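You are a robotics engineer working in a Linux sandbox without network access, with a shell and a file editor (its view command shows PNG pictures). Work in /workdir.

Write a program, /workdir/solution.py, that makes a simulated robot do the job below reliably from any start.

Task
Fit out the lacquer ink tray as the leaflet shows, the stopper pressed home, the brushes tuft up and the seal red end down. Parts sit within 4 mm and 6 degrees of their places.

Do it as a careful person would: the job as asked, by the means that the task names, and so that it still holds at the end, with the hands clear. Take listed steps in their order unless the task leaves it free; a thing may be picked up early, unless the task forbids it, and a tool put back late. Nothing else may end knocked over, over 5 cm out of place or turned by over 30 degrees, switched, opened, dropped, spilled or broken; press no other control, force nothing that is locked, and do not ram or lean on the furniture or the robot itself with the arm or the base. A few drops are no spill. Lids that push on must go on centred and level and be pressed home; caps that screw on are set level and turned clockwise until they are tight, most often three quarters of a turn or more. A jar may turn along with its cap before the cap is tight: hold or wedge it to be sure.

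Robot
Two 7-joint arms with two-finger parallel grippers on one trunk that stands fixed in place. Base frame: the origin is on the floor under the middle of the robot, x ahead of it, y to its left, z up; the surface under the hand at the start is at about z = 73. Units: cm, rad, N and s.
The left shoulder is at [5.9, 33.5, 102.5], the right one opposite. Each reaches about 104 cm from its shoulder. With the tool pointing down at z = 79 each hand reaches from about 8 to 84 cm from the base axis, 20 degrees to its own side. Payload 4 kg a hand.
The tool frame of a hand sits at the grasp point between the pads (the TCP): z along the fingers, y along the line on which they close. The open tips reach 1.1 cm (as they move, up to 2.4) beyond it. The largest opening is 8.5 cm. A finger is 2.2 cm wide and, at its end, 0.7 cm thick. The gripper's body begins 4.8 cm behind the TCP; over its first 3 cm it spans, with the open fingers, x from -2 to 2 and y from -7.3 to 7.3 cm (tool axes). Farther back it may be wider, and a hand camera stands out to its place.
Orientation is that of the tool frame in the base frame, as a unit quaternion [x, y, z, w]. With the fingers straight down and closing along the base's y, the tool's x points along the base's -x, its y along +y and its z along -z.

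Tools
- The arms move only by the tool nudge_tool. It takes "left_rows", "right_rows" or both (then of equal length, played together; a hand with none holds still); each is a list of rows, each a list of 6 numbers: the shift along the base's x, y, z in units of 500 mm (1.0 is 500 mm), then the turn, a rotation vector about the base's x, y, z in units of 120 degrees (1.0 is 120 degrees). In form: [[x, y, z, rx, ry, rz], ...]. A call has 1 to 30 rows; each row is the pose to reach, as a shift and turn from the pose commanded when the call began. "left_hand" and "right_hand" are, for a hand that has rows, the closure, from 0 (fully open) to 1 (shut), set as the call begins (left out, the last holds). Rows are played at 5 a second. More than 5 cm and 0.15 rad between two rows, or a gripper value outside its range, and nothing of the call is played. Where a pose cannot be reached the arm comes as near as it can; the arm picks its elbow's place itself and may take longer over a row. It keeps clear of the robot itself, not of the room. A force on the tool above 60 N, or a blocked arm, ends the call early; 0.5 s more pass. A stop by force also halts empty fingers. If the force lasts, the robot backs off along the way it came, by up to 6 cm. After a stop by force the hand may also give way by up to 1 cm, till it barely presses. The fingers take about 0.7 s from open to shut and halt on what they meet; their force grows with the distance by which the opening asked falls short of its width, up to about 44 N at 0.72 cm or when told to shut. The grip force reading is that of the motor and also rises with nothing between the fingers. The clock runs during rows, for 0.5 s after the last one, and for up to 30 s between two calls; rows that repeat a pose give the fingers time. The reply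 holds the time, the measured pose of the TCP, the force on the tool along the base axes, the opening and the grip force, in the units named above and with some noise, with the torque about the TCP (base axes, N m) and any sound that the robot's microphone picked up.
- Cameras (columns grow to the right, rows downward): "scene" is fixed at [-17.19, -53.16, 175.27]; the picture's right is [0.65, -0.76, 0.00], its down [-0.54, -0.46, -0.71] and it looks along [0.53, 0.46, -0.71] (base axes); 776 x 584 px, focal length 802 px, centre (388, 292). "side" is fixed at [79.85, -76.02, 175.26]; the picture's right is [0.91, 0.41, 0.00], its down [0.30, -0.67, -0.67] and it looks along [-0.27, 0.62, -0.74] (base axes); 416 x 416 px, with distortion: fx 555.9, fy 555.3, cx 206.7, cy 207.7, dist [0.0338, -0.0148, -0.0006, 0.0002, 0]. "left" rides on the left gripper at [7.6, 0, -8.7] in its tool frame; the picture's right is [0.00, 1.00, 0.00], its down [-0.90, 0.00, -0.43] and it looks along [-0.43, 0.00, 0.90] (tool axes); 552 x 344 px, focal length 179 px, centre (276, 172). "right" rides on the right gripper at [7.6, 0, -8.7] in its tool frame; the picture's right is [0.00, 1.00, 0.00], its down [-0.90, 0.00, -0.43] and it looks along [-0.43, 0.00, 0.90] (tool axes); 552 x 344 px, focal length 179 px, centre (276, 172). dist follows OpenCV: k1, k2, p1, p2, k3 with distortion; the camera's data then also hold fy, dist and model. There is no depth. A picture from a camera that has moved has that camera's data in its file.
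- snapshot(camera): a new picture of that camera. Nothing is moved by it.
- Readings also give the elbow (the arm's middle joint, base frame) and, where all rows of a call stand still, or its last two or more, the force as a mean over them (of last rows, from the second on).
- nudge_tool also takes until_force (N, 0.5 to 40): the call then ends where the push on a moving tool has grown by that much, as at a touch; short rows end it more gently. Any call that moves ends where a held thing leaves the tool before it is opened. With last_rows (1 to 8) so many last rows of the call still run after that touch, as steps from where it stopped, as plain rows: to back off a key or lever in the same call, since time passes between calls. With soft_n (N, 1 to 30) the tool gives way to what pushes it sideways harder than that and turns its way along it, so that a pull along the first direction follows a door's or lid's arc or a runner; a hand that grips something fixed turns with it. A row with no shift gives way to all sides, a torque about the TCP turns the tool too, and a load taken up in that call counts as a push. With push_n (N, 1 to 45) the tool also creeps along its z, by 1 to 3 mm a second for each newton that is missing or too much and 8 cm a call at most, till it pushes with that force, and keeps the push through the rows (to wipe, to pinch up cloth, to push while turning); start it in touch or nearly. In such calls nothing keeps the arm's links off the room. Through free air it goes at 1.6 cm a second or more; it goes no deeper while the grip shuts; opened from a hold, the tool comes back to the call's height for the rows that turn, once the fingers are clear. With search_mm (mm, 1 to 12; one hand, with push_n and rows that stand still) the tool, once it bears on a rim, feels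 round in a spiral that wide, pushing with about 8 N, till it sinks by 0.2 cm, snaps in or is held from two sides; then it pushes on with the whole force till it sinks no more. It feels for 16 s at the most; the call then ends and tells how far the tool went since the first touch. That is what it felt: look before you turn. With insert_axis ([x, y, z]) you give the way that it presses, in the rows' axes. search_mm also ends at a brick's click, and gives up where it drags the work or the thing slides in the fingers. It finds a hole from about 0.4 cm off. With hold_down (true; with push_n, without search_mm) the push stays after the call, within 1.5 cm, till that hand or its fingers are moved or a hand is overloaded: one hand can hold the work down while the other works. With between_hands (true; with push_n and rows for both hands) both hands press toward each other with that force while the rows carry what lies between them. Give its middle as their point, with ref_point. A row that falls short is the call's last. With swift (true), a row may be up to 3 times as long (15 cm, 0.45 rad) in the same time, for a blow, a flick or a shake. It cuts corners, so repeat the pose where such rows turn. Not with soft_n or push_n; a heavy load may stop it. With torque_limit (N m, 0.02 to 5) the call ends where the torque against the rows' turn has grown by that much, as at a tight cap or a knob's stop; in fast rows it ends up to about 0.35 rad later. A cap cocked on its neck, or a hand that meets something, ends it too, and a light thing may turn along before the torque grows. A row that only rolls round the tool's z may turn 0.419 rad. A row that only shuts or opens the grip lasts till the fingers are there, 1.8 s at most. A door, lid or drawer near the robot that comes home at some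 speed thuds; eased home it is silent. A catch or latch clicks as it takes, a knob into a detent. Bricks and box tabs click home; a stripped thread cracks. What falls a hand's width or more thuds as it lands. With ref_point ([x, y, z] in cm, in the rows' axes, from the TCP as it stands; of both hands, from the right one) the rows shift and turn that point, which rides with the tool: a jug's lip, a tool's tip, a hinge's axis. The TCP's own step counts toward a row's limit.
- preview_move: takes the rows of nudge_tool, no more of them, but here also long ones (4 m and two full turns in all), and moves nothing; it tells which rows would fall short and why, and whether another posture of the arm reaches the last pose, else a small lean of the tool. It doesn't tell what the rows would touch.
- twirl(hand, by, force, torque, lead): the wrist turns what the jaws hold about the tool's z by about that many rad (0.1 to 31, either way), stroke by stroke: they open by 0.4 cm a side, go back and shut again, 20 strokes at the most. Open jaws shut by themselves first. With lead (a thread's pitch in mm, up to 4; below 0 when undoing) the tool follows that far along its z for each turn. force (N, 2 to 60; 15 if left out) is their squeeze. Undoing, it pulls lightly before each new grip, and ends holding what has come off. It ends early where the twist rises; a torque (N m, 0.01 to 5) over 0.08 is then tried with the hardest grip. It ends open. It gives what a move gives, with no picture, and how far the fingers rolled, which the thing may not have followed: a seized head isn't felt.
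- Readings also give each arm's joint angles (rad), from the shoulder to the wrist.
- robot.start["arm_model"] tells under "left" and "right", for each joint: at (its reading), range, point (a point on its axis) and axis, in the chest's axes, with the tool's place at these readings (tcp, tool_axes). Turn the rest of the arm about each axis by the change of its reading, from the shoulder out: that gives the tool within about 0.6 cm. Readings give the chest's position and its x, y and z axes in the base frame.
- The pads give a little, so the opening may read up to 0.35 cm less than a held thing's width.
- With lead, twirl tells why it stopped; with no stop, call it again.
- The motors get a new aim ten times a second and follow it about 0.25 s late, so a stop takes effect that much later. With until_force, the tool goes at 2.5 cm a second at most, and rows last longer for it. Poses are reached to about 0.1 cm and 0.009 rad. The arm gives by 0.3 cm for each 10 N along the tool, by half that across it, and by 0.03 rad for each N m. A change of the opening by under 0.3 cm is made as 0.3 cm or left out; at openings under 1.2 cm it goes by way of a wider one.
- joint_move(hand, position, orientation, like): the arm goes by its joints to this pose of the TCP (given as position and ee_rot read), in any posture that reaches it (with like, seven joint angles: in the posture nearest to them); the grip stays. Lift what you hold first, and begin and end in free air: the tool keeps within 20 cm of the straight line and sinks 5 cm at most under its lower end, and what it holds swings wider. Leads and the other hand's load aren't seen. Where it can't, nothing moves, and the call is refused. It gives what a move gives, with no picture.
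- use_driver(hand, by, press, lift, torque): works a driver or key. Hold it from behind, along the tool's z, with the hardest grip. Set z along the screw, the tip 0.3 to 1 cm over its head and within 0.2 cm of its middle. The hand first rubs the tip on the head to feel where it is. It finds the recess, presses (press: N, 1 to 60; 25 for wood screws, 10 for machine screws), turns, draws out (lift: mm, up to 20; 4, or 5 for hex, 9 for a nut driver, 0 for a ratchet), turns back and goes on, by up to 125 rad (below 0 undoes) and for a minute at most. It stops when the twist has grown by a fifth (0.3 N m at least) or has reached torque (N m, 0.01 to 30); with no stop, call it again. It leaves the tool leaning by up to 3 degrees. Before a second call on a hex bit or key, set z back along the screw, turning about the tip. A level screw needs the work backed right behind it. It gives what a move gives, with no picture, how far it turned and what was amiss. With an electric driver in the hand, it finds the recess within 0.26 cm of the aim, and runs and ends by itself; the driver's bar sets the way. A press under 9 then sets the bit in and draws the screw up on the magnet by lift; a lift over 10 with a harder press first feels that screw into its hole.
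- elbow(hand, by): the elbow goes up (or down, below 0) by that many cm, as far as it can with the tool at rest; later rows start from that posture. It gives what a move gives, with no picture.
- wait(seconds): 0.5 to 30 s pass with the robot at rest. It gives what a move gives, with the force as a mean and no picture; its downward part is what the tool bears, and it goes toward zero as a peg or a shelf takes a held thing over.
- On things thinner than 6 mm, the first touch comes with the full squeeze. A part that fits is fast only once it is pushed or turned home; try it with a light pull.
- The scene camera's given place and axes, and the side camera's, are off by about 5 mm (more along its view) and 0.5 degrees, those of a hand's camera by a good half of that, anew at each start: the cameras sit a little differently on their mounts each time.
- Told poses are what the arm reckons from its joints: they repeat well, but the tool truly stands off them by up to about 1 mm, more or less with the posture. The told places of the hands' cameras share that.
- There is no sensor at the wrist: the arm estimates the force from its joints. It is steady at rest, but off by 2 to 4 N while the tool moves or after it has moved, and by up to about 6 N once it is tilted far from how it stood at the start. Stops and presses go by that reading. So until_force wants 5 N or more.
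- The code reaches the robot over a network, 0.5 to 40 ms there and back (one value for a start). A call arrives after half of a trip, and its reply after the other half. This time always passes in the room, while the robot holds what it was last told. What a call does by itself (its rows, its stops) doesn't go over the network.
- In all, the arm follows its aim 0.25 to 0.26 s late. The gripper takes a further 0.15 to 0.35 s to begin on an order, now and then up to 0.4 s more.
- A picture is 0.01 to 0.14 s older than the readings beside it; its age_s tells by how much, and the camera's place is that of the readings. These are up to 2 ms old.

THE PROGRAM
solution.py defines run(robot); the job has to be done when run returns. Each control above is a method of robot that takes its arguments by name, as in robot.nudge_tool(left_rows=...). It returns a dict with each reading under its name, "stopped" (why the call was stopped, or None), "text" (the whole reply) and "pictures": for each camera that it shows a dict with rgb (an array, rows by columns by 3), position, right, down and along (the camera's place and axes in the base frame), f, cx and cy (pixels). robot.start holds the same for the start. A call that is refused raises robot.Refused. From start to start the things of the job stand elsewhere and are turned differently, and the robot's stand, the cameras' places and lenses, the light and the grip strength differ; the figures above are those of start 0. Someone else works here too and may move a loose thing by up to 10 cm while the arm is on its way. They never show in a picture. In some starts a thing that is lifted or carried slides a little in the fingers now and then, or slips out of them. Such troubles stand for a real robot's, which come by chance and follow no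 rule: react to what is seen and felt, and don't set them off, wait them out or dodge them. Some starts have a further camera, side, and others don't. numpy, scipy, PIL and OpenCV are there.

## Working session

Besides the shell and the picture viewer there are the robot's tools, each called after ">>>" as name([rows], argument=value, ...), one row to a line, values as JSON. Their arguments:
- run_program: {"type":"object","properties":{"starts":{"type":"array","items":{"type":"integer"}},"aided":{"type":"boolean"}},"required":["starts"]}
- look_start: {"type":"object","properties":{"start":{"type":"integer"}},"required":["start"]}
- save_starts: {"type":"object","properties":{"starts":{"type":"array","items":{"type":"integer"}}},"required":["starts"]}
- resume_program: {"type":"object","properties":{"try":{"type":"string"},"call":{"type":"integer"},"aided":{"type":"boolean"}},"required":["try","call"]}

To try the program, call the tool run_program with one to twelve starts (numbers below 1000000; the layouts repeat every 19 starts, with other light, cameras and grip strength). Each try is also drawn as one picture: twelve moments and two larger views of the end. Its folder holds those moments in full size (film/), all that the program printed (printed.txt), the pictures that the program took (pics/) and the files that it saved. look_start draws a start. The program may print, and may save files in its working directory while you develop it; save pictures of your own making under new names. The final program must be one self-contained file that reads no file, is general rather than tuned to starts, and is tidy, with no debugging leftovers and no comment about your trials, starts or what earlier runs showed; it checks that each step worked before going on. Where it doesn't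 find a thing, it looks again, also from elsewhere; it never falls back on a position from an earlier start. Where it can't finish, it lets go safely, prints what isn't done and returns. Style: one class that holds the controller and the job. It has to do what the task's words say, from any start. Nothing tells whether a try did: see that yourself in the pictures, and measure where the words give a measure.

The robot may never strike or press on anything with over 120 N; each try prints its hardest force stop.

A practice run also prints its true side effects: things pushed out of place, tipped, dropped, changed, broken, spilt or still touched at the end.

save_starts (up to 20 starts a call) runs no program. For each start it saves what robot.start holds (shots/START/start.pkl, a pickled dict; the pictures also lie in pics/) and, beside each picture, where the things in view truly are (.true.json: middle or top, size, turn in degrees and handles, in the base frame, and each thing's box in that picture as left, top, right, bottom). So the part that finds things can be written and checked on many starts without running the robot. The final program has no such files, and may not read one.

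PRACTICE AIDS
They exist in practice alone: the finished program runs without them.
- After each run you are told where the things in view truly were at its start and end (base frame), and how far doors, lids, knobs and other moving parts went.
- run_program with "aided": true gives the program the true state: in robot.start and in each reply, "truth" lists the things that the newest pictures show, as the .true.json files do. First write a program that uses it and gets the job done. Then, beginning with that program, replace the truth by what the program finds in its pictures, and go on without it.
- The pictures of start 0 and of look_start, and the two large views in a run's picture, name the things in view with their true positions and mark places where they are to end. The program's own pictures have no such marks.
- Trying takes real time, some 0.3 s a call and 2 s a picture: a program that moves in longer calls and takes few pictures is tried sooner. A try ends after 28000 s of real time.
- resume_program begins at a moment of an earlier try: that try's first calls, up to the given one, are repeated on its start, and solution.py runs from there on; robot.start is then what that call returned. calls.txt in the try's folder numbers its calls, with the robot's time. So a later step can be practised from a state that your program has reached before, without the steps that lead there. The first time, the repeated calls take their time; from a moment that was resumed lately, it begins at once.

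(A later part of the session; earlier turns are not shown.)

```bash
cd /workdir; cat src/f_job.py
```

```text
# ------------------------------------------------------------------------------------- the job

STEPS = ["short divider", "long divider", "inkstone", "rest", "pot", "dropper", "lid", "stopper", "ink stick",
         "stand", "bamboo brush", "black brush", "red brush", "seal"]
LAST_LOOKS = ["inkstone", "lid", "dropper", "stopper", "ink stick", "bamboo brush", "black brush", "red brush", "seal"]
HOVER, LOOK_GAP, PASSING_GAP = 3.0, 5.0, 2.6
PRESS_FORCE, SIDEWAYS_GIVE = 48.0, 0.012
PROBES = [(0.0, 0.0), (0.001, 0.0), (0.1, 0.0), (-0.1, 0.0), (0.0, 0.1), (0.0, -0.1), (0.2, 0.0), (-0.2, 0.0),
          (0.1, 0.1), (-0.1, -0.1), (0.1, -0.1), (-0.1, 0.1)]


class InkTrayJob:
    """Drives the robot, keeps track of where everything is, and works through the leaflet.

    A step that goes wrong raises RuntimeError; the hand then lets go safely and the step begins anew.
    """

    def __init__(self, robot):
        self.robot, self.reading = robot, robot.start
        self.parts = kit()
        self.cameras = {hand: inverse(self.tool(hand)) @ view_of(robot.start["pictures"][hand]).pose for hand in SIDE}
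        self.board_colours = {hand: np.array(BOARD_COLOUR) for hand in SIDE}
        self.views, self.survey_views, self.count = [], [], 0
        self.poses, self.since, self.missing, self.staged, self.done = {}, {}, set(), set(), set()
        self.board, self.fixed = None, [box((-50.0, 150.0), (-100.0, 100.0), (0.0, TABLE_HEIGHT + BOARD), "board")]
        self.ground = self.base = relief_of(self.fixed)
        self.hand, self.held, self.width, self.grasp, self.hold = "right", None, None, None, None

    # ---- moving

    def tool(self, hand=None):
        hand = hand or self.hand
        pose = shift(*self.reading[f"{hand}_position"])
        pose[:3, :3] = Rotation.from_quat(self.reading[f"{hand}_ee_rot"]).as_matrix()
        return pose

    def gap(self, hand=None):
        return self.reading[f"{hand or self.hand}_finger_gap"]

    def force(self):
        return np.array(self.reading[f"{self.hand}_force"])

    def command(self, control, **arguments):
        """Calls a control of the robot and makes sure that a held part is still there."""
        try:
            self.reading = getattr(self.robot, control)(**arguments)
        except self.robot.Refused as refusal:
            raise RuntimeError(f"the robot refused a move: {refusal}") from refusal
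        if self.held:
            self.put(self.held, self.tool() @ self.hold)
            if self.gap() < self.width - 0.35 or "left the tool" in (self.reading["stopped"] or ""):
                self.missing.add(self.held)
                self.held = None
                raise RuntimeError("it slipped from the fingers")

    def play(self, poses, gap=None, **options):
        """Takes the working hand through these poses. Returns whether something stopped it."""
        if gap is not None:
            options[f"{self.hand}_hand"] = float(np.clip(1 - gap / FULL_GAP, 0, 1))
        origin = self.tool()
        while len(poses):
            steps = np.array([difference(origin, pose) for pose in poses[:30]])
            count = int(np.cumprod(np.linalg.norm(steps[:, 3:], axis=1) < 2.8).sum())
            self.command("nudge_tool", **{f"{self.hand}_rows": (steps[:count] / ROW_UNITS).tolist()}, **options)
            if self.reading["stopped"]:
                return True
            origin, poses = poses[count - 1], poses[count:]
        return False

    def glide(self, goal, pace=1.5, **options):
        """Moves the tool straight to a pose. Returns whether something stopped it."""
        return self.play(paced(straight(self.tool(), goal), pace), **options)

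    def trim(self, goal, slack):
        """Moves the tool to a nearby pose, until its tips or the foot of its load are within about the slack."""
        points = gripper_points(round(self.gap(), 1))[0]
        if self.held:
            corners = self.parts[self.held].corners
            points = carry(self.hold, corners[corners[:, 2] < 0.2])
        for allowed in slack * np.linspace(0.7, 1.4, 8):
            errors = (carry(self.tool(), points) - carry(goal, points)) * (1.0, 1.0, 0.3)
            if np.linalg.norm(errors, axis=1).max() < allowed or self.glide(goal, until_force=9.0):
                break

    def grip(self, gap):
        self.play([self.tool()] * 2, gap)

    def travel(self, goal, gap=None):
        """Brings the tool to a pose: straight up, across above all things, and straight down."""
        start, joints = self.tool(), np.array(self.reading[f"{self.hand}_joint angles"])
        routes, relief = [], widened(self.relief(), 1.2)
        for poses, righted, detour in sweeps(start, goal, np.array([45.0, 20.0 * SIDE[self.hand], 0.0])):
            poses[:, 2, 3] = self.safe_heights(relief, poses, max(self.gap(), gap or 0))
            angles, cost = postures(self.hand, poses[np.r_[0:400:14, -1]])
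            smooth = abs(np.diff(angles, axis=0)).max() < 0.9 and abs(angles[0, 6] - joints[6]) < 2.0
            routes.append((cost[1:-1].max() + detour + righted * (3.0 if self.held else 0.3) if smooth else np.inf, poses))
        cost, poses = min(routes, key=lambda route: route[0])
        pace = 3.5 if self.held else 4.5
        if start[2, 3] < poses[0, 2, 3] - 0.3:
            self.glide(poses[0], pace)
        if cost < np.inf:
            rows = paced(poses, pace)
            if goal[2, 3] < poses[-1, 2, 3] - 0.3:
                rows += [poses[-1], *paced(straight(poses[-1], goal), 2.5)]
            if self.play(rows[:-1] + [goal], gap):
                self.glide(shift(z=3.0) @ self.tool())
        if not self.reached(goal):
            self.swing_to(goal, gap)

    def swing_to(self, goal, gap):
        """Goes to a pose by the arm's joints, as high as the arm reaches, where rows do not lead there."""
        def raised(pose):
            poses = stepped(pose, np.arange(max(104.0 - pose[2, 3], 0.0), -1.0, -1.0)[:, None] * (0, 0, 1, 0, 0, 0))
            return poses[np.isfinite(postures(self.hand, poses)[1]).argmax()]

        self.glide(raised(self.tool()), 3.5)
        self.command("joint_move", hand=self.hand, position=raised(goal)[:3, 3].tolist(),
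                     orientation=Rotation.from_matrix(goal[:3, :3]).as_quat().tolist(),
                     like=postures(self.hand, goal)[0].tolist())
        if self.glide(goal, 2.5, gap=gap) or not self.reached(goal):
            raise RuntimeError("the arm does not get there")

    def reached(self, goal):
        return (abs(difference(self.tool(), goal)) < np.repeat([0.5, 0.04], 3)).all()

    def safe_heights(self, relief, poses, gap):
        """The heights at which the tool and its load can pass through these poses: rising early, sinking late."""
        points = np.vstack(gripper_points(round(gap, 1))[1:])
        if self.held:
            points = np.vstack([points, carry(self.hold, self.parts[self.held].edges.points[::3])])
        some = np.r_[0:len(poses):6, len(poses) - 1]
        needed = poses[some, 2, 3] - headroom(relief, carry(np.float32(poses[some]), points)) + 1.2
        way = np.r_[0, np.linalg.norm(np.diff(poses[:, :2, 3], axis=0), axis=1).cumsum()]
        ramps = needed - 0.6 * np.maximum(abs(way[:, None] - way[some]) - 6.0, 0)
        return np.maximum(ramps.max(1), poses[:, 2, 3])

    def use(self, hand):
        """Makes this hand the working one, with the other out of its way."""
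        if hand != self.hand:
            self.park()
            self.hand = hand

    def park(self):
        self.visit(upright(38.0, 45.0 * SIDE[self.hand], 102.0), spread=180)

    def visit(self, goal, gap=None, spread=30):
        """Travels to a pose, turned by up to the spread or leaning forward where that suits the arm."""
        turns = np.array([(yaw, lean) for yaw in range(-spread, spread + 1, 10) for lean in (0, 10, 20, 30)])
        goals = np.array([stepped(goal, difference(np.eye(4), turn("y", -lean) @ turn("z", yaw))) for yaw, lean in turns])
        self.travel(goals[(self.discomfort(self.hand, goals) + ((turns / (spread, 30)) ** 2).sum(1) / 2).argmin()], gap)

    def discomfort(self, hand, tools):
        """How awkward each pose of the tool is for this arm, coming from where it stands."""
        lean = np.degrees(np.arccos(np.clip(-tools[..., 2, 2], -1, 1)))
        wrists = tools[..., :3, 3] - WRIST * tools[..., :3, 2]
        usable = ((lean < MAX_LEAN) & (np.minimum(tools[..., 1, 3] * SIDE[hand], wrists[..., 1] * SIDE[hand]) > -22)
                  & (np.hypot(wrists[..., 0], wrists[..., 1]) > 26))
        result = np.full(lean.shape, np.inf)
        if usable.any():
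            angles, cost = postures(hand, tools[usable])
            travel = 0.1 * abs(angles[:, 6] - self.reading[f"{hand}_joint angles"][6]) + 0.4 * (hand != self.hand)
            result[usable] = cost + travel + 0.5 * (lean[usable] / 45) ** 2
        return result

    # ---- knowing what is where

    def look(self, hand=None):
        """Takes a picture with a hand's camera, by default that of the working hand."""
        hand = hand or self.hand
        view = view_of(self.robot.snapshot(camera=hand)["pictures"][hand])
        view.hand, view.gap, view.tool, view.number = hand, self.gap(hand), self.tool(hand), self.count
        view.pose = view.tool @ self.cameras[hand]
        self.count += 1
        if self.held:
            self.since[self.held] = view.number
        else:
            self.views = self.views[-9:] + [view]
        return view

    def lay_board(self, pose):
        """Notes the board's pose, and the heights of all that is fixed."""
        self.board, self.fixed = pose, placed(pose, ground_solids() + fixture_solids())
        self.ground = relief_of(self.fixed + placed(pose, [CLUTTER]))
        self.base = relief_of(placed(pose, ground_solids() + [RACK_BASE]))

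    def riders(self, name):
        """All that is seated in a thing, directly or not."""
        seated = [other for other in self.done if self.parts[other].host == name]
        return seated + [rider for other in seated for rider in self.riders(other)]

    def put(self, name, pose):
        """Notes a thing's pose; what is seated in it goes along."""
        for rider in self.riders(name):
            self.poses[rider] = pose @ inverse(self.poses[name]) @ self.poses[rider]
        self.poses[name] = pose

    def model(self, name):
        """What a thing looks like; one that has gone missing has taken along what is seated in it."""
        part = self.parts[name]
        solids = [solid for rider in self.riders(name)
                  for solid in placed(inverse(self.poses[name]) @ self.poses[rider], self.parts[rider].solids)]
        if name not in self.missing or not solids:
            return part
        return SimpleNamespace(**{**vars(part), **vars(model_of(part.solids + solids, 0.7))})

    def relief(self, without=None):
        """The heights of everything but what is held, and one more thing."""
        omitted = {other for name in (without, self.held) if name for other in (name, *self.riders(name))}
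        return relief_of([solid for name, pose in self.poses.items() if name not in omitted
                          for solid in placed(pose, self.parts[name].solids)], self.ground)

    def floors(self, name):
        """The lowest and the highest surface on which the thing might lie."""
        if name == "tray":
            return self.base, self.base
        fixtures = [] if "brush" in name else self.fixed
        low = relief_of(fixtures + placed(self.poses["tray"], self.parts["tray"].solids[:1]), self.base)
        return widened(low, -0.3), widened(self.relief(without=name), 0.2)

    def sights(self, name, views):
        """What these views tell about one thing, with all others drawn where they are known to be."""
        sights, model = [], self.model(name)
        omitted = {name}.union(self.missing, *map(self.riders, self.missing))
        for view in views:
            gripper = gripper_solids(view.gap)[:9] + ([FINGER_SHADE] if view.gap < 1.25 else [])
            scene = {"gripper": (view.tool, gripper), len(self.fixed): (np.eye(4), self.fixed)}
            scene.update({other: (pose, self.parts[other].solids) for other, pose in self.poses.items()
                          if other not in omitted and self.since[other] <= view.number})
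            for key, (pose, solids) in scene.items():
                relative = inverse(view.pose) @ pose
                if key not in view.layers or (abs(view.layers[key][0] - relative) > (0.003, 0.003, 0.003, 0.08)).any():
                    view.layers[key] = relative, render(view, placed(pose, solids))
            sights.append(sight_of(view, [view.layers[key][1] for key in scene], model, self.board_colours[view.hand]))
        return sights

    def recent(self, name):
        """The views taken since the thing last moved, the newest last."""
        views = {view.number: view for view in self.survey_views + self.views}
        return [views[number] for number in sorted(views) if number >= self.since.get(name, 0)]

    def find(self, name, views, area, count=10):
        """Searches an area in these views for a thing. Returns its likeliest pose and how well that fits."""
        part, sights, floors = self.model(name), self.sights(name, views), self.floors(name)
        trials = []
        for attitude in part.attitudes:
            spin = len(part.symmetries) > 4 and attitude[2, 2] > 0.9
            yaws = [0] if spin else np.arange(0, 360, 6 if part.size.max() > 12 else 12)
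            yaws = np.arange(-132, -45, 6) if name == "tray" else yaws
            trials += seeds(sights, part, [turn("z", yaw) @ laid(part, attitude) for yaw in yaws], floors[0], area,
                            count // 2 if trials else count)

        def promise(pose):
            totals = judge(clearest(sights, part, pose, 4), part, pose)
            usual = abs(abs(pose[2, 2]) - abs(part.attitudes[0][2, 2])) < 0.1
            level = np.allclose(levelled(part, pose), pose, atol=0.01)
            return merit(totals) / (totals[1] + totals[3] + 20) ** 0.75 * (0.7 + 0.15 * usual + 0.15 * level)

        trials = [polish(clearest(sights, part, pose, 2), part, pose, leeway(part, 0.7), floors, True, 3) for pose in trials]
        best = max((settle(clearest(sights, part, pose, 4), part, pose, 0.4, floors)
                    for pose in sorted(trials, key=promise)[-(count + 2) // 3:]), key=promise)
        return best, quality(judge(clearest(sights, part, best, 4), part, best))

    def overlook(self, hand, yaw=0.0):
        """Looks down on this hand's half of the board from four places."""
        self.use(hand)
        views = []
        for u, v in ((28, 0), (28, 15), (12, 15), (10, 0)):
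            self.visit(self.board @ upright(-SIDE[hand] * u, v, 24.0, 90 + yaw), FULL_GAP)
            views.append(self.look())
        return views

    def find_tray(self):
        """Finds the tray from where the hands stand, or else from further places."""
< truncated lines 276-498 >
...     cost += self.discomfort(self.hand, tools)
            best = cost.argmin()
            options.append(SimpleNamespace(cost=cost[best], target=target, symmetry=part.symmetries[best],
                                           gap=gaps[best], drop=drops[best]))
        if not options or min(option.cost for option in options) == np.inf:
            raise RuntimeError("it cannot be set down as it is held")
        return min(options, key=lambda option: option.cost)

    # ---- handling

    def approach(self, name):
        """Brings the open hand over a part, and plans anew until a look from there bears the plan out."""
        for _ in range(4):
            plan, before = self.plan(name), self.poses[name]
            self.use(plan.hand)
            self.travel(shift(z=HOVER) @ plan.tool, plan.gap)
            self.look()
            if not self.track(name):
                self.missing.add(name)
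            if name in self.missing or apart(self.parts[name], before, self.poses[name]) > 0.8:
                self.locate(name)
                continue
            self.resolve(name)
            plan = self.transfer(name, self.poses[name], plan.target, plan.allowance, plan.skew)
            if plan and plan.hand == self.hand:
                return plan
        raise RuntimeError("it does not stay in its place")

    def take(self, name, plan):
        """Grips a part as planned and lifts it a little."""
        above, width = shift(z=HOVER) @ plan.tool, plan.pinch.width
        if (abs(difference(self.tool(), above)) > np.repeat([0.7, 0.1], 3)).any():
            self.travel(above, plan.gap)
        if abs(self.gap() - plan.gap) > 0.3:
            self.grip(plan.gap)
        self.trim(above, 0.2)
        if not self.glide(plan.tool, until_force=8.0):
            self.trim(plan.tool, 0.14)
        if self.tool()[2, 3] > plan.tool[2, 3] + 0.25:
            raise RuntimeError("the fingers met something on their way down")
        off = difference(np.eye(4), inverse(self.tool()) @ plan.tool)
        self.since[name] = self.count
        self.missing.add(name)
        self.clasp(width - 0.35, width + 0.35 if plan.skew[0, 0] == 1 else plan.gap - 0.2)
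        self.missing.discard(name)
        self.held, self.width = name, round(self.gap(), 1)
        self.hold = self.grasp = rigid(off * (1, 0, 1, 0, 1, 0)) @ inverse(plan.grasp)
        self.glide(shift(z=1.5) @ self.tool(), 0.8)

    def clasp(self, least, most):
        """Shuts the fingers, and opens them again unless they halt between these openings."""
        gap = self.gap()
        self.grip(0.0)
        if not least < self.gap() < most:
            self.grip(gap)
            raise RuntimeError("the fingers did not close on it")

    def meeting(self, name, taker):
        """Where to hold the part for the other hand, and the grasp with which that can take it and seat it."""
        part, seat = self.parts[name], self.seat(name)
        width = part.pinches[0].width
        grasps = np.array([shift(x, 0.0, part.size[2] + fingertip(width) - 1.0) @ DOWN @ turn("z", flip)
                           for x in np.arange(-4.0, 4.1, 0.5) for flip in (0, 180)])
        cost = fit_at(site_of(self.relief(), placed(seat, part.solids)), seat @ grasps, width, 0.0)[0]
        cost += self.discomfort(taker, seat @ grasps) + part.heft * abs(grasps[:, 0, 3])
        giver, points = placed(inverse(self.hold), gripper_solids(PASSING_GAP)), np.vstack(gripper_points(PASSING_GAP)[1:])
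        cost += [np.inf if clearance(carry(grasp, points), giver).min() < 1.5 else 0.0 for grasp in grasps]
        poses = np.array([shift(x, 0.0, 99.0) @ turn("z", yaw) @ turn("x", roll)
                          for x in (45.0, 55.0) for yaw in range(0, 360, 15) for roll in (-45, 45)])
        tools = poses @ inverse(self.hold)
        cost = cost + self.discomfort(taker, poses[:, None] @ grasps)
        cost += (self.discomfort(self.hand, tools) + 20 * SIDE[self.hand] * tools[:, 1, 2])[:, None]
        if cost.min() == np.inf:
            raise RuntimeError("the other hand cannot take it")
        place, grasp = np.unravel_index(cost.argmin(), cost.shape)
        return tools[place], grasps[grasp]

    def pass_over(self, name):
        """Passes a part that is held by its top and bottom to the other hand, which takes it by its sides."""
        giver, (taker,) = self.hand, set(SIDE) - {self.hand}
        place, grasp = self.meeting(name, taker)
        self.travel(place)
        self.sight_load(self.look())
        tool, width = self.poses[name] @ grasp, self.parts[name].pinches[0].width
        self.hand, self.held, keeper = taker, None, giver
        try:
            self.travel(tool @ shift(z=-10.0), PASSING_GAP)
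            self.glide(tool, until_force=8.0)
            self.trim(tool, 0.14)
            self.clasp(width - 0.35, width + 0.35)
            off = difference(np.eye(4), inverse(self.tool()) @ tool)
            self.hold = self.grasp = rigid(off * (1, 0, 1, 0, 1, 0)) @ inverse(grasp)
            self.hand, self.width, keeper = giver, round(self.gap(), 1), taker
            self.grip(PASSING_GAP)
        finally:
            self.glide(self.tool() @ shift(z=-10.0))
            self.use(keeper)
            self.held = name

    def sight_load(self, view, touched=False):
        """Corrects the held part's pose. Carried, it may have slid down the pads; touched, swivelled on them."""
        part, pose, sights = self.parts[self.held], view.tool @ self.grasp, self.sights(self.held, [view])
        pads, axis = carry(view.tool, np.array([0.0, 0.0, fingertip(self.width) - 0.8])), view.tool[:3, 1]
        slides, swivels = (grid.ravel() for grid in np.meshgrid(np.arange(0.0, 0.05 if touched else 2.5, 0.08),
                                                                np.linspace(-1.0, 1.0, 21) ** 3))
        steps = np.c_[np.outer(slides, unit(axis * axis[2] - (0, 0, 1))), np.outer(swivels * 1.5 / part.size.max(), axis)]
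        trials = stepped(pose, steps, pads)
        totals = support([witness(sights[0], part, pose)], trials)
        doubt = (0.05 if touched else 0.14) * steps.any(1) + 0.2 * abs(swivels)
        pose = trials[(merit(totals) / (totals[1] + totals[3] + 1).mean() - doubt).argmax()]
        stiffness = springs([0.06, 0.05, 0.06, 0.4, 2.0, 0.4], view.tool[:3, :3])
        self.put(self.held, align(sights, part, pose, stiffness, (3, 2, 2), about=carry(inverse(pose), pads)))
        self.grasp, self.hold = inverse(view.tool) @ pose, inverse(view.tool) @ self.poses[self.held]

    def sight_seat(self, name, view):
        """A part's seat as this view shows it. The noted pose of its host is corrected as well."""
        part = self.parts[name]
        host, pose, sights = self.parts[part.host], self.poses[part.host], self.sights(part.host, [view])
        moved = polish(sights, host, pose, leeway(host, 0.4) * (1, 1, 0.03, 0.03, 0.03, 1), rounds=6)
        rivals = [align(sights, host, each, springs([0.3, 0.3, 0.05, 0.25, 0.25, 2.0]), (3, 2, 2), about=part.seat[:3, 3])
                  for each in (pose, flat(moved, pose[2, 3]))]
        fits = [quality(judge(sights, host, rival), trust=12.0) for rival in rivals]
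        if max(fits) < GLIMPSED:
            self.missing.update((part.host, "tray"))
            raise RuntimeError(f"the {part.host} is not in its place")
        seen = rivals[int(fits[1] > fits[0] + 0.03)]
        self.put(part.host, flat(seen, pose[2, 3]))
        return seen @ part.seat

    def insert(self, name):
        """Sets the held part into its seat: aims by sight, then lowers it by touch until it is in its guides."""
        part, placing = self.parts[name], self.placing([self.seat(name)], self.parts[name].allowance + 0.5)
        seat, across = self.seat(name), np.eye(4)

        def aim(height):
            return shift(z=height) @ across @ seat @ placing.symmetry @ inverse(self.hold)

        self.travel(aim(part.depth + 2.5))
        for count, (x, y) in enumerate(PROBES):
            for height in (0.3,) if count else (0.8, 0.3):
                view = self.look()
                self.sight_load(view, touched=count > 0)
                seat = self.sight_seat(name, view)
                across = shift(*(flat(view.tool, 0.0)[:3, :2] @ (x, y)))
                self.trim(aim(part.depth + height), height / 5)
            site = site_of(self.relief(), placed(seat, part.solids))
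            _, gap, drop = fit_at(site, aim(0.0)[None], self.width, 9.0)[:, 0]
            self.glide(aim(min(drop, part.allowance) or -0.6), 0.5, until_force=6.0)
            height = self.tool()[2, 3] - aim(0.0)[2, 3]
            if height < np.clip(part.depth - 0.4, 0.22, 1.5):
                return self.release(gap)
            if abs(height - part.depth) > 0.25:
                self.grasp = self.hold = inverse(self.tool()) @ shift(z=part.depth - height) @ self.tool() @ self.grasp
            self.glide(shift(z=0.7) @ self.tool())
        raise RuntimeError("it does not go in")

    def set_down(self, places):
        """Sets the held part down on the board, at the best of these places."""
        placing = self.placing(places, 0.8)
        tool = placing.target @ placing.symmetry
        self.travel(shift(z=2.0) @ tool @ inverse(self.hold))
        self.sight_load(self.look())
        self.trim(shift(z=1.0) @ tool @ inverse(self.hold), 0.3)
        self.glide(shift(z=placing.drop or -1.2) @ tool @ inverse(self.hold), 0.5, until_force=6.0)
        self.release(placing.gap)

    def release(self, gap):
        self.since[self.held], self.held = self.count, None
        self.grip(gap)
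        self.glide(shift(z=HOVER + 0.5) @ self.tool())

    def let_go(self):
        """Frees the hand after a step went wrong."""
        if self.held:
            self.glide(shift(z=2.0) @ self.tool())
            try:
                self.set_down(self.resting_places(self.held))
            except RuntimeError:
                if self.held:
                    self.glide(shift(z=-20.0) @ self.tool(), until_force=6.0)
                    self.release(self.width + 1.0)
        else:
            self.glide(shift(z=HOVER) @ self.tool())

    def press(self, name):
        """Presses a part home with the shut fingers, in small steps that keep the push straight."""
        top = carry(self.poses[name], np.r_[0.0, 0.0, self.parts[name].size[2]])
        tools = np.array([upright(*top, yaw) @ shift(z=-fingertip(0.0)) for yaw in range(0, 360, 15)])
        cost = fit_at(site_of(self.relief(without=name), []), tools, 0.0, 0.0)[0] + self.discomfort(self.hand, tools)
        tool = tools[cost.argmin()]
        self.travel(shift(z=1.5) @ tool, 0.0)
        self.trim(shift(z=0.8) @ tool, 0.12)
        idle = self.force()
        self.glide(shift(z=-0.6) @ tool, 0.5, until_force=7.0)
        spot, home = self.tool()[:3, 3], False
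        for _ in range(16):
            push, snapped = self.force() - idle, "snap" in self.reading["text"]
            if home or push[2] > PRESS_FORCE or self.tool()[2, 3] < tool[2, 3] - 0.9:
                break
            aside = spot - self.tool()[:3, 3] + SIDEWAYS_GIVE * push
            self.play([shift(*aside[:2], -0.2) @ self.tool()] * 3)
            home = snapped
        self.glide(shift(z=HOVER + 1.5) @ self.tool())
        if not home and push[2] < PRESS_FORCE:
            raise RuntimeError("it does not take the push")

    def misfit(self, name, pose, seat):
        """How far a part at this pose is from a seat, where 1 is as far as it may be."""
        part = self.parts[name]
        off = np.linalg.norm((pose - seat)[:3, 3])
        if len(part.symmetries) > 4:
            return max(off / 0.4, angle(pose[:3, 2], seat[:3, 2]) / 6)
        turns = [np.linalg.norm(difference(seat, pose @ symmetry)[3:]) for symmetry in part.symmetries]
        return max(off / 0.4, np.degrees(min(turns)) / 6)

    def seated(self, name, view):
        """Whether this view shows a part in its seat, the right way round."""
        part, seat = self.parts[name], self.sight_seat(name, view)
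        sights, floors = self.sights(name, [view]), (np.full(RELIEF_SHAPE, seat[2, 3], np.float32), self.floors(name)[1])
        loose = polish(sights, part, seat, leeway(part, 0.4), floors)
        rivals = [align(sights, part, seat, springs([0.2, 0.2, 0.04, 0.5, 0.5, 5.0]), (3, 2, 2)),
                  align(sights, part, loose, springs([0.2] * 3 + [3] * 3), (2, 2))]
        fits = [quality(judge(sights, part, rival)) for rival in rivals]
        pose = rivals[int(fits[1] > fits[0] + 0.06)]
        twin, clear = likeliest(sights, part, pose)
        pose = twin if clear else pose
        if max(fits) < GLIMPSED or self.misfit(name, pose, seat) > 0.8:
            return False
        self.put(name, pose)
        return True

    # ---- the leaflet's steps

    def move(self, name):
        """Takes a part to its seat, or first to a place where it is easier to take. Returns whether it is seated."""
        plan = self.approach(name)
        self.take(name, plan)
        if plan.pinch.passing:
            self.pass_over(name)
        elif np.linalg.norm((plan.target - self.seat(name))[:3, 3]) > 1.5:
            self.set_down([plan.target])
            self.staged.add(name)
            return False
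        self.insert(name)
        return self.seated(name, self.look())

    def attempt(self, name):
        """One go at a step, or a second look at one that is done. Returns whether the part is then in its seat."""
        for host in ("tray", self.parts[name].host):
            if host in self.missing:
                self.locate(host)
        if name in self.done and self.seated(name, self.peek(name)):
            return True
        self.done.discard(name)
        self.locate(name)
        near = self.misfit(name, self.poses[name], self.seat(name)) < 3.0
        if not (near and self.seated(name, self.views[-1]) or self.move(name)):
            return False
        if name == "stopper":
            self.press(name)
            return self.seated(name, self.peek(name))
        return True

    def fit(self, name):
        """Brings a part into its seat, trying again where that goes wrong."""
        trouble = "it does not stay in its seat"
        for _ in range(8):
            try:
                if self.attempt(name):
                    self.done.add(name)
                    return
            except RuntimeError as error:
                trouble = error
                self.let_go()
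        raise RuntimeError(f"{name}: {trouble}")

    def run(self):
        try:
            self.survey()
            for name in STEPS + LAST_LOOKS:
                self.fit(name)
            self.park()
        except RuntimeError as error:
            print(f"Stopped ({error}).")
        undone = [name for name in STEPS if name not in self.done]
        print("Not done: " + ", ".join(undone) if undone else "The ink tray is fitted out.")


def run(robot):
    InkTrayJob(robot).run()
```

```bash
cd /workdir; sed -n 274,500p src/f_job.py
```

```text
    def find_tray(self):
        """Finds the tray from where the hands stand, or else from further places."""
        views, places = [self.look(hand) for hand in SIDE], [(45.0, -12.0), (65.0, -5.0), (55.0, -30.0)]
        while True:
            pose, fit = self.find("tray", views, ((25, 85), (-35, 35)))
            if fit > SEEN:
                return flat(pose, TABLE_HEIGHT + BOARD)
            if not places:
                raise RuntimeError("the tray is not to be seen")
            self.use("left")
            self.use("right")
            self.visit(upright(*places.pop(0), 102.0))
            views.append(self.look())

    def correct_camera(self, views):
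        """Learns the working camera's colours and true place from these and some closer views of the tray."""
        side, own = SIDE[self.hand], list(views)
        sights = self.sights("tray", views)
        self.board_colours[self.hand] = np.median(
            np.vstack([sight.view.colours[::2, ::2][sight.expected == 1] for sight in sights]), 0)
        for u, v, height, yaw, lean in ((0, 3, 11, 0, 0), (0, -2, 10, 0, 25), (3, 0, 11, 90, 0), (0, -3, 12, 170, 0)):
            self.visit(self.board @ upright(-side * u, v, height, 90 + side * yaw, lean))
            own.append(self.look())
        for view in own:
            view.features = None
        pose, mount = calibrate(self.sights("tray", own[-5:]), self.parts["tray"], self.poses["tray"])
        self.cameras[self.hand] = self.cameras[self.hand] @ mount
        for view in own:
            view.pose = view.tool @ self.cameras[self.hand]
        self.poses["tray"] = pose
        self.survey_views += views + own[-1:]

    def survey(self):
        """Finds the tray, corrects both cameras on it, and finds all the parts."""
        self.poses["tray"], self.since["tray"] = self.find_tray(), 0
        self.lay_board(self.poses["tray"])
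        for hand in SIDE:
            self.correct_camera(self.overlook(hand))
        self.lay_board(self.poses["tray"])
        for name in list(self.parts)[1:]:
            self.poses[name], fit = self.find(name, self.survey_views, self.board_area())
            self.since[name] = 0
            if fit < GLIMPSED:
                self.missing.add(name)
        for name in sorted(self.missing):
            self.locate(name)

    def board_area(self):
        return around(carry(self.board, np.array([2.5, 4.0, 0.0])), 22.0, 38.0)

    def peek(self, name, earlier=(), wide=False):
        """Looks at a thing, or widely at the ground round it, from a telling side unlike the earlier views."""
        part, pose, relief = self.parts[name], self.poses[name], self.relief(without=name)
        if wide:
            pose = shift(z=self.board[2, 3] - carry(pose, part.middle)[2]) @ pose
        target, aspects = carry(pose, part.middle), pose[:3, :3] @ part.aspects.T
        options = [(yaw, rise, lean, stretch) for yaw in range(0, 360, 15) for rise in (25, 40, 55, 70)
                   for lean in (0, 20, 40) if -30 < 65 - rise - lean < 16 for stretch in (1.0, 1.25, 1.6, 2.0, 2.6)]
        tools = np.array([upright(0, 0, 0, yaw, lean) for yaw, _, lean, _ in options])
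        ways = np.array([-(turn("z", yaw) @ turn("y", rise))[:3, 0] for yaw, rise, _, _ in options])
        stretches = np.array(options)[:, 3]
        eyes = ways * stretches[:, None] * (22.0 if wide else max(9.0, 0.75 * part.size.max()))
        tools[:, :3, 3] = target + eyes - carry(tools, self.cameras["left"][:3, 3])
        cost = 3 * np.log(stretches) - (4 * ways[:, 2] if wide else 3 * (ways @ aspects).max(1))
        local = carry(inverse(tools @ self.cameras["left"]) @ pose, part.edges.points[::7])
        cost += 8 * ((abs(local[..., :2] / local[..., 2:] - (0.0, -0.3)) > (1.3, 0.6)).any(-1)).mean(-1)
        cost += sum(2 * np.maximum(ways @ unit(view.pose[:3, 3] - target), 0) ** 6 for view in earlier)
        cost += 4 * (headroom(widened(relief, 0.3), target + np.linspace(0.1, 1, 30)[:, None] * eyes[:, None]) < 0)
        points = carry(np.float32(tools), np.vstack(gripper_points(LOOK_GAP)[1:]))
        cost[headroom(widened(self.relief(), 1.5), points) < (6.0 if wide else 1.5)] = np.inf
        costs = np.array([cost + self.discomfort(hand, tools) for hand in SIDE])
        if costs.min() == np.inf:
            raise RuntimeError("no camera gets near it")
        hand, index = np.unravel_index(costs.argmin(), costs.shape)
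        self.use(list(SIDE)[hand])
        self.travel(tools[index], LOOK_GAP)
        return self.look()

    def nearest(self, name, count):
        """The sights of the newest view and of the nearest other ones that were taken since a thing last moved."""
        *older, newest = self.recent(name)
        middle = carry(self.poses[name], self.parts[name].middle)
        older = [view for view in older if angle(middle - view.pose[:3, 3], view.pose[:3, 2]) < 42]
        older.sort(key=lambda view: np.linalg.norm(middle - view.pose[:3, 3]))
        return self.sights(name, [newest, *older[:count - 1]])

    def track(self, name):
        """Fits a thing anew with the newest view. Returns whether that shows it, at its place or moved from it."""
        part, pose, floors, sights = self.parts[name], self.poses[name], self.floors(name), self.nearest(name, 3)
        found, _ = self.find(name, [sights[0].view], around(carry(pose, part.middle), 11.0, 11.0), 3)
        guesses = [pose, found] if apart(part, pose, found) > 0.4 else [pose]
        if part.size.max() < 3.0:
            spot = shift(*carry(pose, part.middle)[:2], pose[2, 3])
            guesses += [spot @ turn("z", yaw) @ laid(part, part.attitudes[0]) for yaw in range(0, 360, 45)]
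        guesses = [polish(sights, part, each, leeway(part, 0.3), floors, True, 4) for each in guesses]
        pose = settle(sights, part, max(guesses, key=lambda each: merit(judge(sights, part, each))), 0.3, floors)
        seen = max(settle(sights[:1], part, pose, 0.5, floors), found, key=lambda each: merit(judge(sights[:1], part, each)))
        nudged = align(sights[:1], part, pose, springs([0.1] * 3 + [0.5] * 3))
        joint, alone = (judge(sights[:1], part, each) for each in (nudged, seen))
        if not (borne_out(joint) or borne_out(alone)):
            return False
        if quality(alone) > quality(joint) + 0.15 and apart(part, pose, seen) > 0.3:
            pose, self.since[name] = seen, sights[0].view.number
        self.put(name, pose)
        return True

    def search(self, name, earlier_searches):
        """Looks for a missing thing: at first round its last place, then all over the board from changing sides."""
        self.since[name], fit = max(self.since[name], self.count - 1), 0.0
        if not earlier_searches:
            self.peek(name, [self.peek(name, wide=True)], wide=True)
            pose, fit = self.find(name, self.recent(name), around(carry(self.poses[name], self.parts[name].middle), 14.0, 14.0))
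        if fit < SEEN:
            for hand in SIDE:
                self.overlook(hand, (0.0, 60.0, -60.0)[earlier_searches % 3])
            pose, fit = self.find(name, self.recent(name), self.board_area())
        if fit > GLIMPSED:
            self.put(name, pose)
            self.missing.discard(name)

    def resolve(self, name):
        """Chooses among a thing's pose and its twins. Returns whether the choice is clear."""
        pose, clear = likeliest(self.nearest(name, 3), self.parts[name], self.poses[name])
        self.put(name, pose)
        return clear

    def locate(self, name):
        """Looks at a thing from close by, from several sides if need be, until its pose is beyond doubt."""
        views, searches = [], 0
        while name not in self.missing or searches < 3:
            if name in self.missing:
                self.search(name, searches)
                views, searches = [], searches + 1
                continue
            views.append(self.peek(name, views))
            if not self.track(name):
                self.missing.add(name)
            elif self.resolve(name) or len(views) == 3:
                return
        raise RuntimeError(f"the {name} is not to be found")

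    # ---- planning

    def seat(self, name):
        return self.poses[self.parts[name].host] @ self.parts[name].seat

    def transfer(self, name, source, target, allowance=0.0, skew=np.eye(4)):
        """The best way to take a part at one pose and let go of it at another, or up to the allowance above.

        With a skew the fingers come turned, to reach further or to find room, and the part follows as they shut.
        """
        part, relief = self.parts[name], self.relief(without=name)
        frames = [squared(part, pose) @ part.symmetries for pose in (source, target)]
        sites, allowances = [site_of(relief, placed(pose, part.solids)) for pose in (source, target)], (0.1, allowance)
        best = None
        for pinch, hand in itertools.product(part.pinches, SIDE):
            grasps, own = grasps_of(part, pinch)
            pads = shift(z=fingertip(pinch.width) - 0.7)
            skews = pads @ skew @ inverse(pads), np.eye(4)
            ends = [self.discomfort(hand, poses @ grasps[:, grasps.shape[1] // 2, None] @ each)
                    for poses, each in zip(frames, skews)]
            turns, places = np.nonzero(np.isfinite(own + sum(table.min(1) for table in ends)[:, None]))
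            grasps, own, ends = grasps[turns, places], own[turns, places], [table[turns] for table in ends]
            for table, poses, each, site, drop in zip(ends, frames, skews, sites, allowances):
                tips = carry(np.float32(grasps @ each), gripper_points(pinch.width)[0]).reshape(-1, 3)
                room = headroom(site.shut, carry(np.float32(poses), tips).reshape(len(poses), len(own), 16, 3))
                table[room.T < 0.12 - drop] = np.inf

            def examine(end, rows, columns):
                tools = frames[end][columns] @ grasps[rows] @ skews[end]
                cost, gaps, _ = fit_at(sites[end], tools, pinch.width, allowances[end])
                beyond = np.isinf(postures(hand, tools)[1] + postures(hand, shift(z=HOVER) @ tools)[1])
                return np.where(beyond, np.inf, cost), gaps, tools

            found = cheapest(own, ends, lambda *index: examine(*index)[0], best.cost if best else np.inf)
            if found:
                cost, row, columns = found
                _, (gap,), (tool,) = examine(0, [row], columns[:1])
                best = SimpleNamespace(cost=cost, hand=hand, tool=tool, gap=gap, pinch=pinch, grasp=grasps[row],
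                                       target=target, allowance=allowance, skew=skew)
        return best

    def resting_places(self, name):
        """Poses on the bare board, well clear of all else, in which a part can be set down."""
        part, relief = self.parts[name], self.relief(without=name)
        room = CELL * cv2.distanceTransform(np.uint8(abs(relief - self.board[2, 3]) < 0.05), cv2.DIST_L2, 5)
        spot = RELIEF_ORIGIN + CELL * np.array(np.unravel_index(room.argmax(), room.shape))
        attitudes = {tuple(np.round((attitude @ twin)[2, :3], 1) + 0.0): attitude @ twin
                     for twin in (*part.twins, np.eye(4)) for attitude in part.attitudes}
        poses = [shift(*spot, self.board[2, 3]) @ turn("z", yaw) @ laid(part, attitude)
                 for attitude in attitudes.values() if abs(attitude[2, :3]) @ part.size < 6 * part.size.min()
                 for yaw in range(0, 360, 45)]
        return [pose for pose in poses if headroom(relief, carry(pose, part.edges.points)) > -0.05]

    def plan(self, name):
        """The next transfer of a part: into its seat, or to a place from which it can be taken in a better way."""
        source, seat, allowance = self.poses[name], self.seat(name), self.parts[name].allowance
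        rolls = [turn("x", roll) for roll in (0, -8, 8, -16, 16)]
        direct = next(filter(None, (self.transfer(name, source, seat, allowance, roll) for roll in rolls)), None)
        if direct and (direct.cost < 6.5 or name in self.staged):
            return direct
        stages = []
        for place in self.resting_places(name):
            onward = self.transfer(name, place, seat, allowance)
            if onward or angle(place[2, :3], source[2, :3]) < 35:
                stages.append((onward.cost if onward else np.inf, place))
        stages.sort(key=lambda stage: stage[0])
        for skew in [turn("z", twist) for twist in (0, -20, 20, -35, 35)] + rolls[1:]:
            for cost, place in stages:
                if direct and direct.cost < cost + 1.5:
                    break
                first = self.transfer(name, source, place, 0.0, skew)
                if first and not (direct and direct.cost < first.cost + 1.5):
                    return first
            if direct:
                return direct
        raise RuntimeError("the fingers cannot take it where it lies")

    def placing(self, targets, allowance):
        """The best of these poses for the part as it is held, with the opening and the height for letting go."""
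        part, relief, options = self.parts[self.held], self.relief(), []
        for target in targets:
            tools = target @ part.symmetries @ inverse(self.hold)
            cost, gaps, drops = fit_at(site_of(relief, placed(target, part.solids)), tools, self.width, allowance)
            cost += self.discomfort(self.hand, tools)
            best = cost.argmin()
            options.append(SimpleNamespace(cost=cost[best], target=target, symmetry=part.symmetries[best],
```

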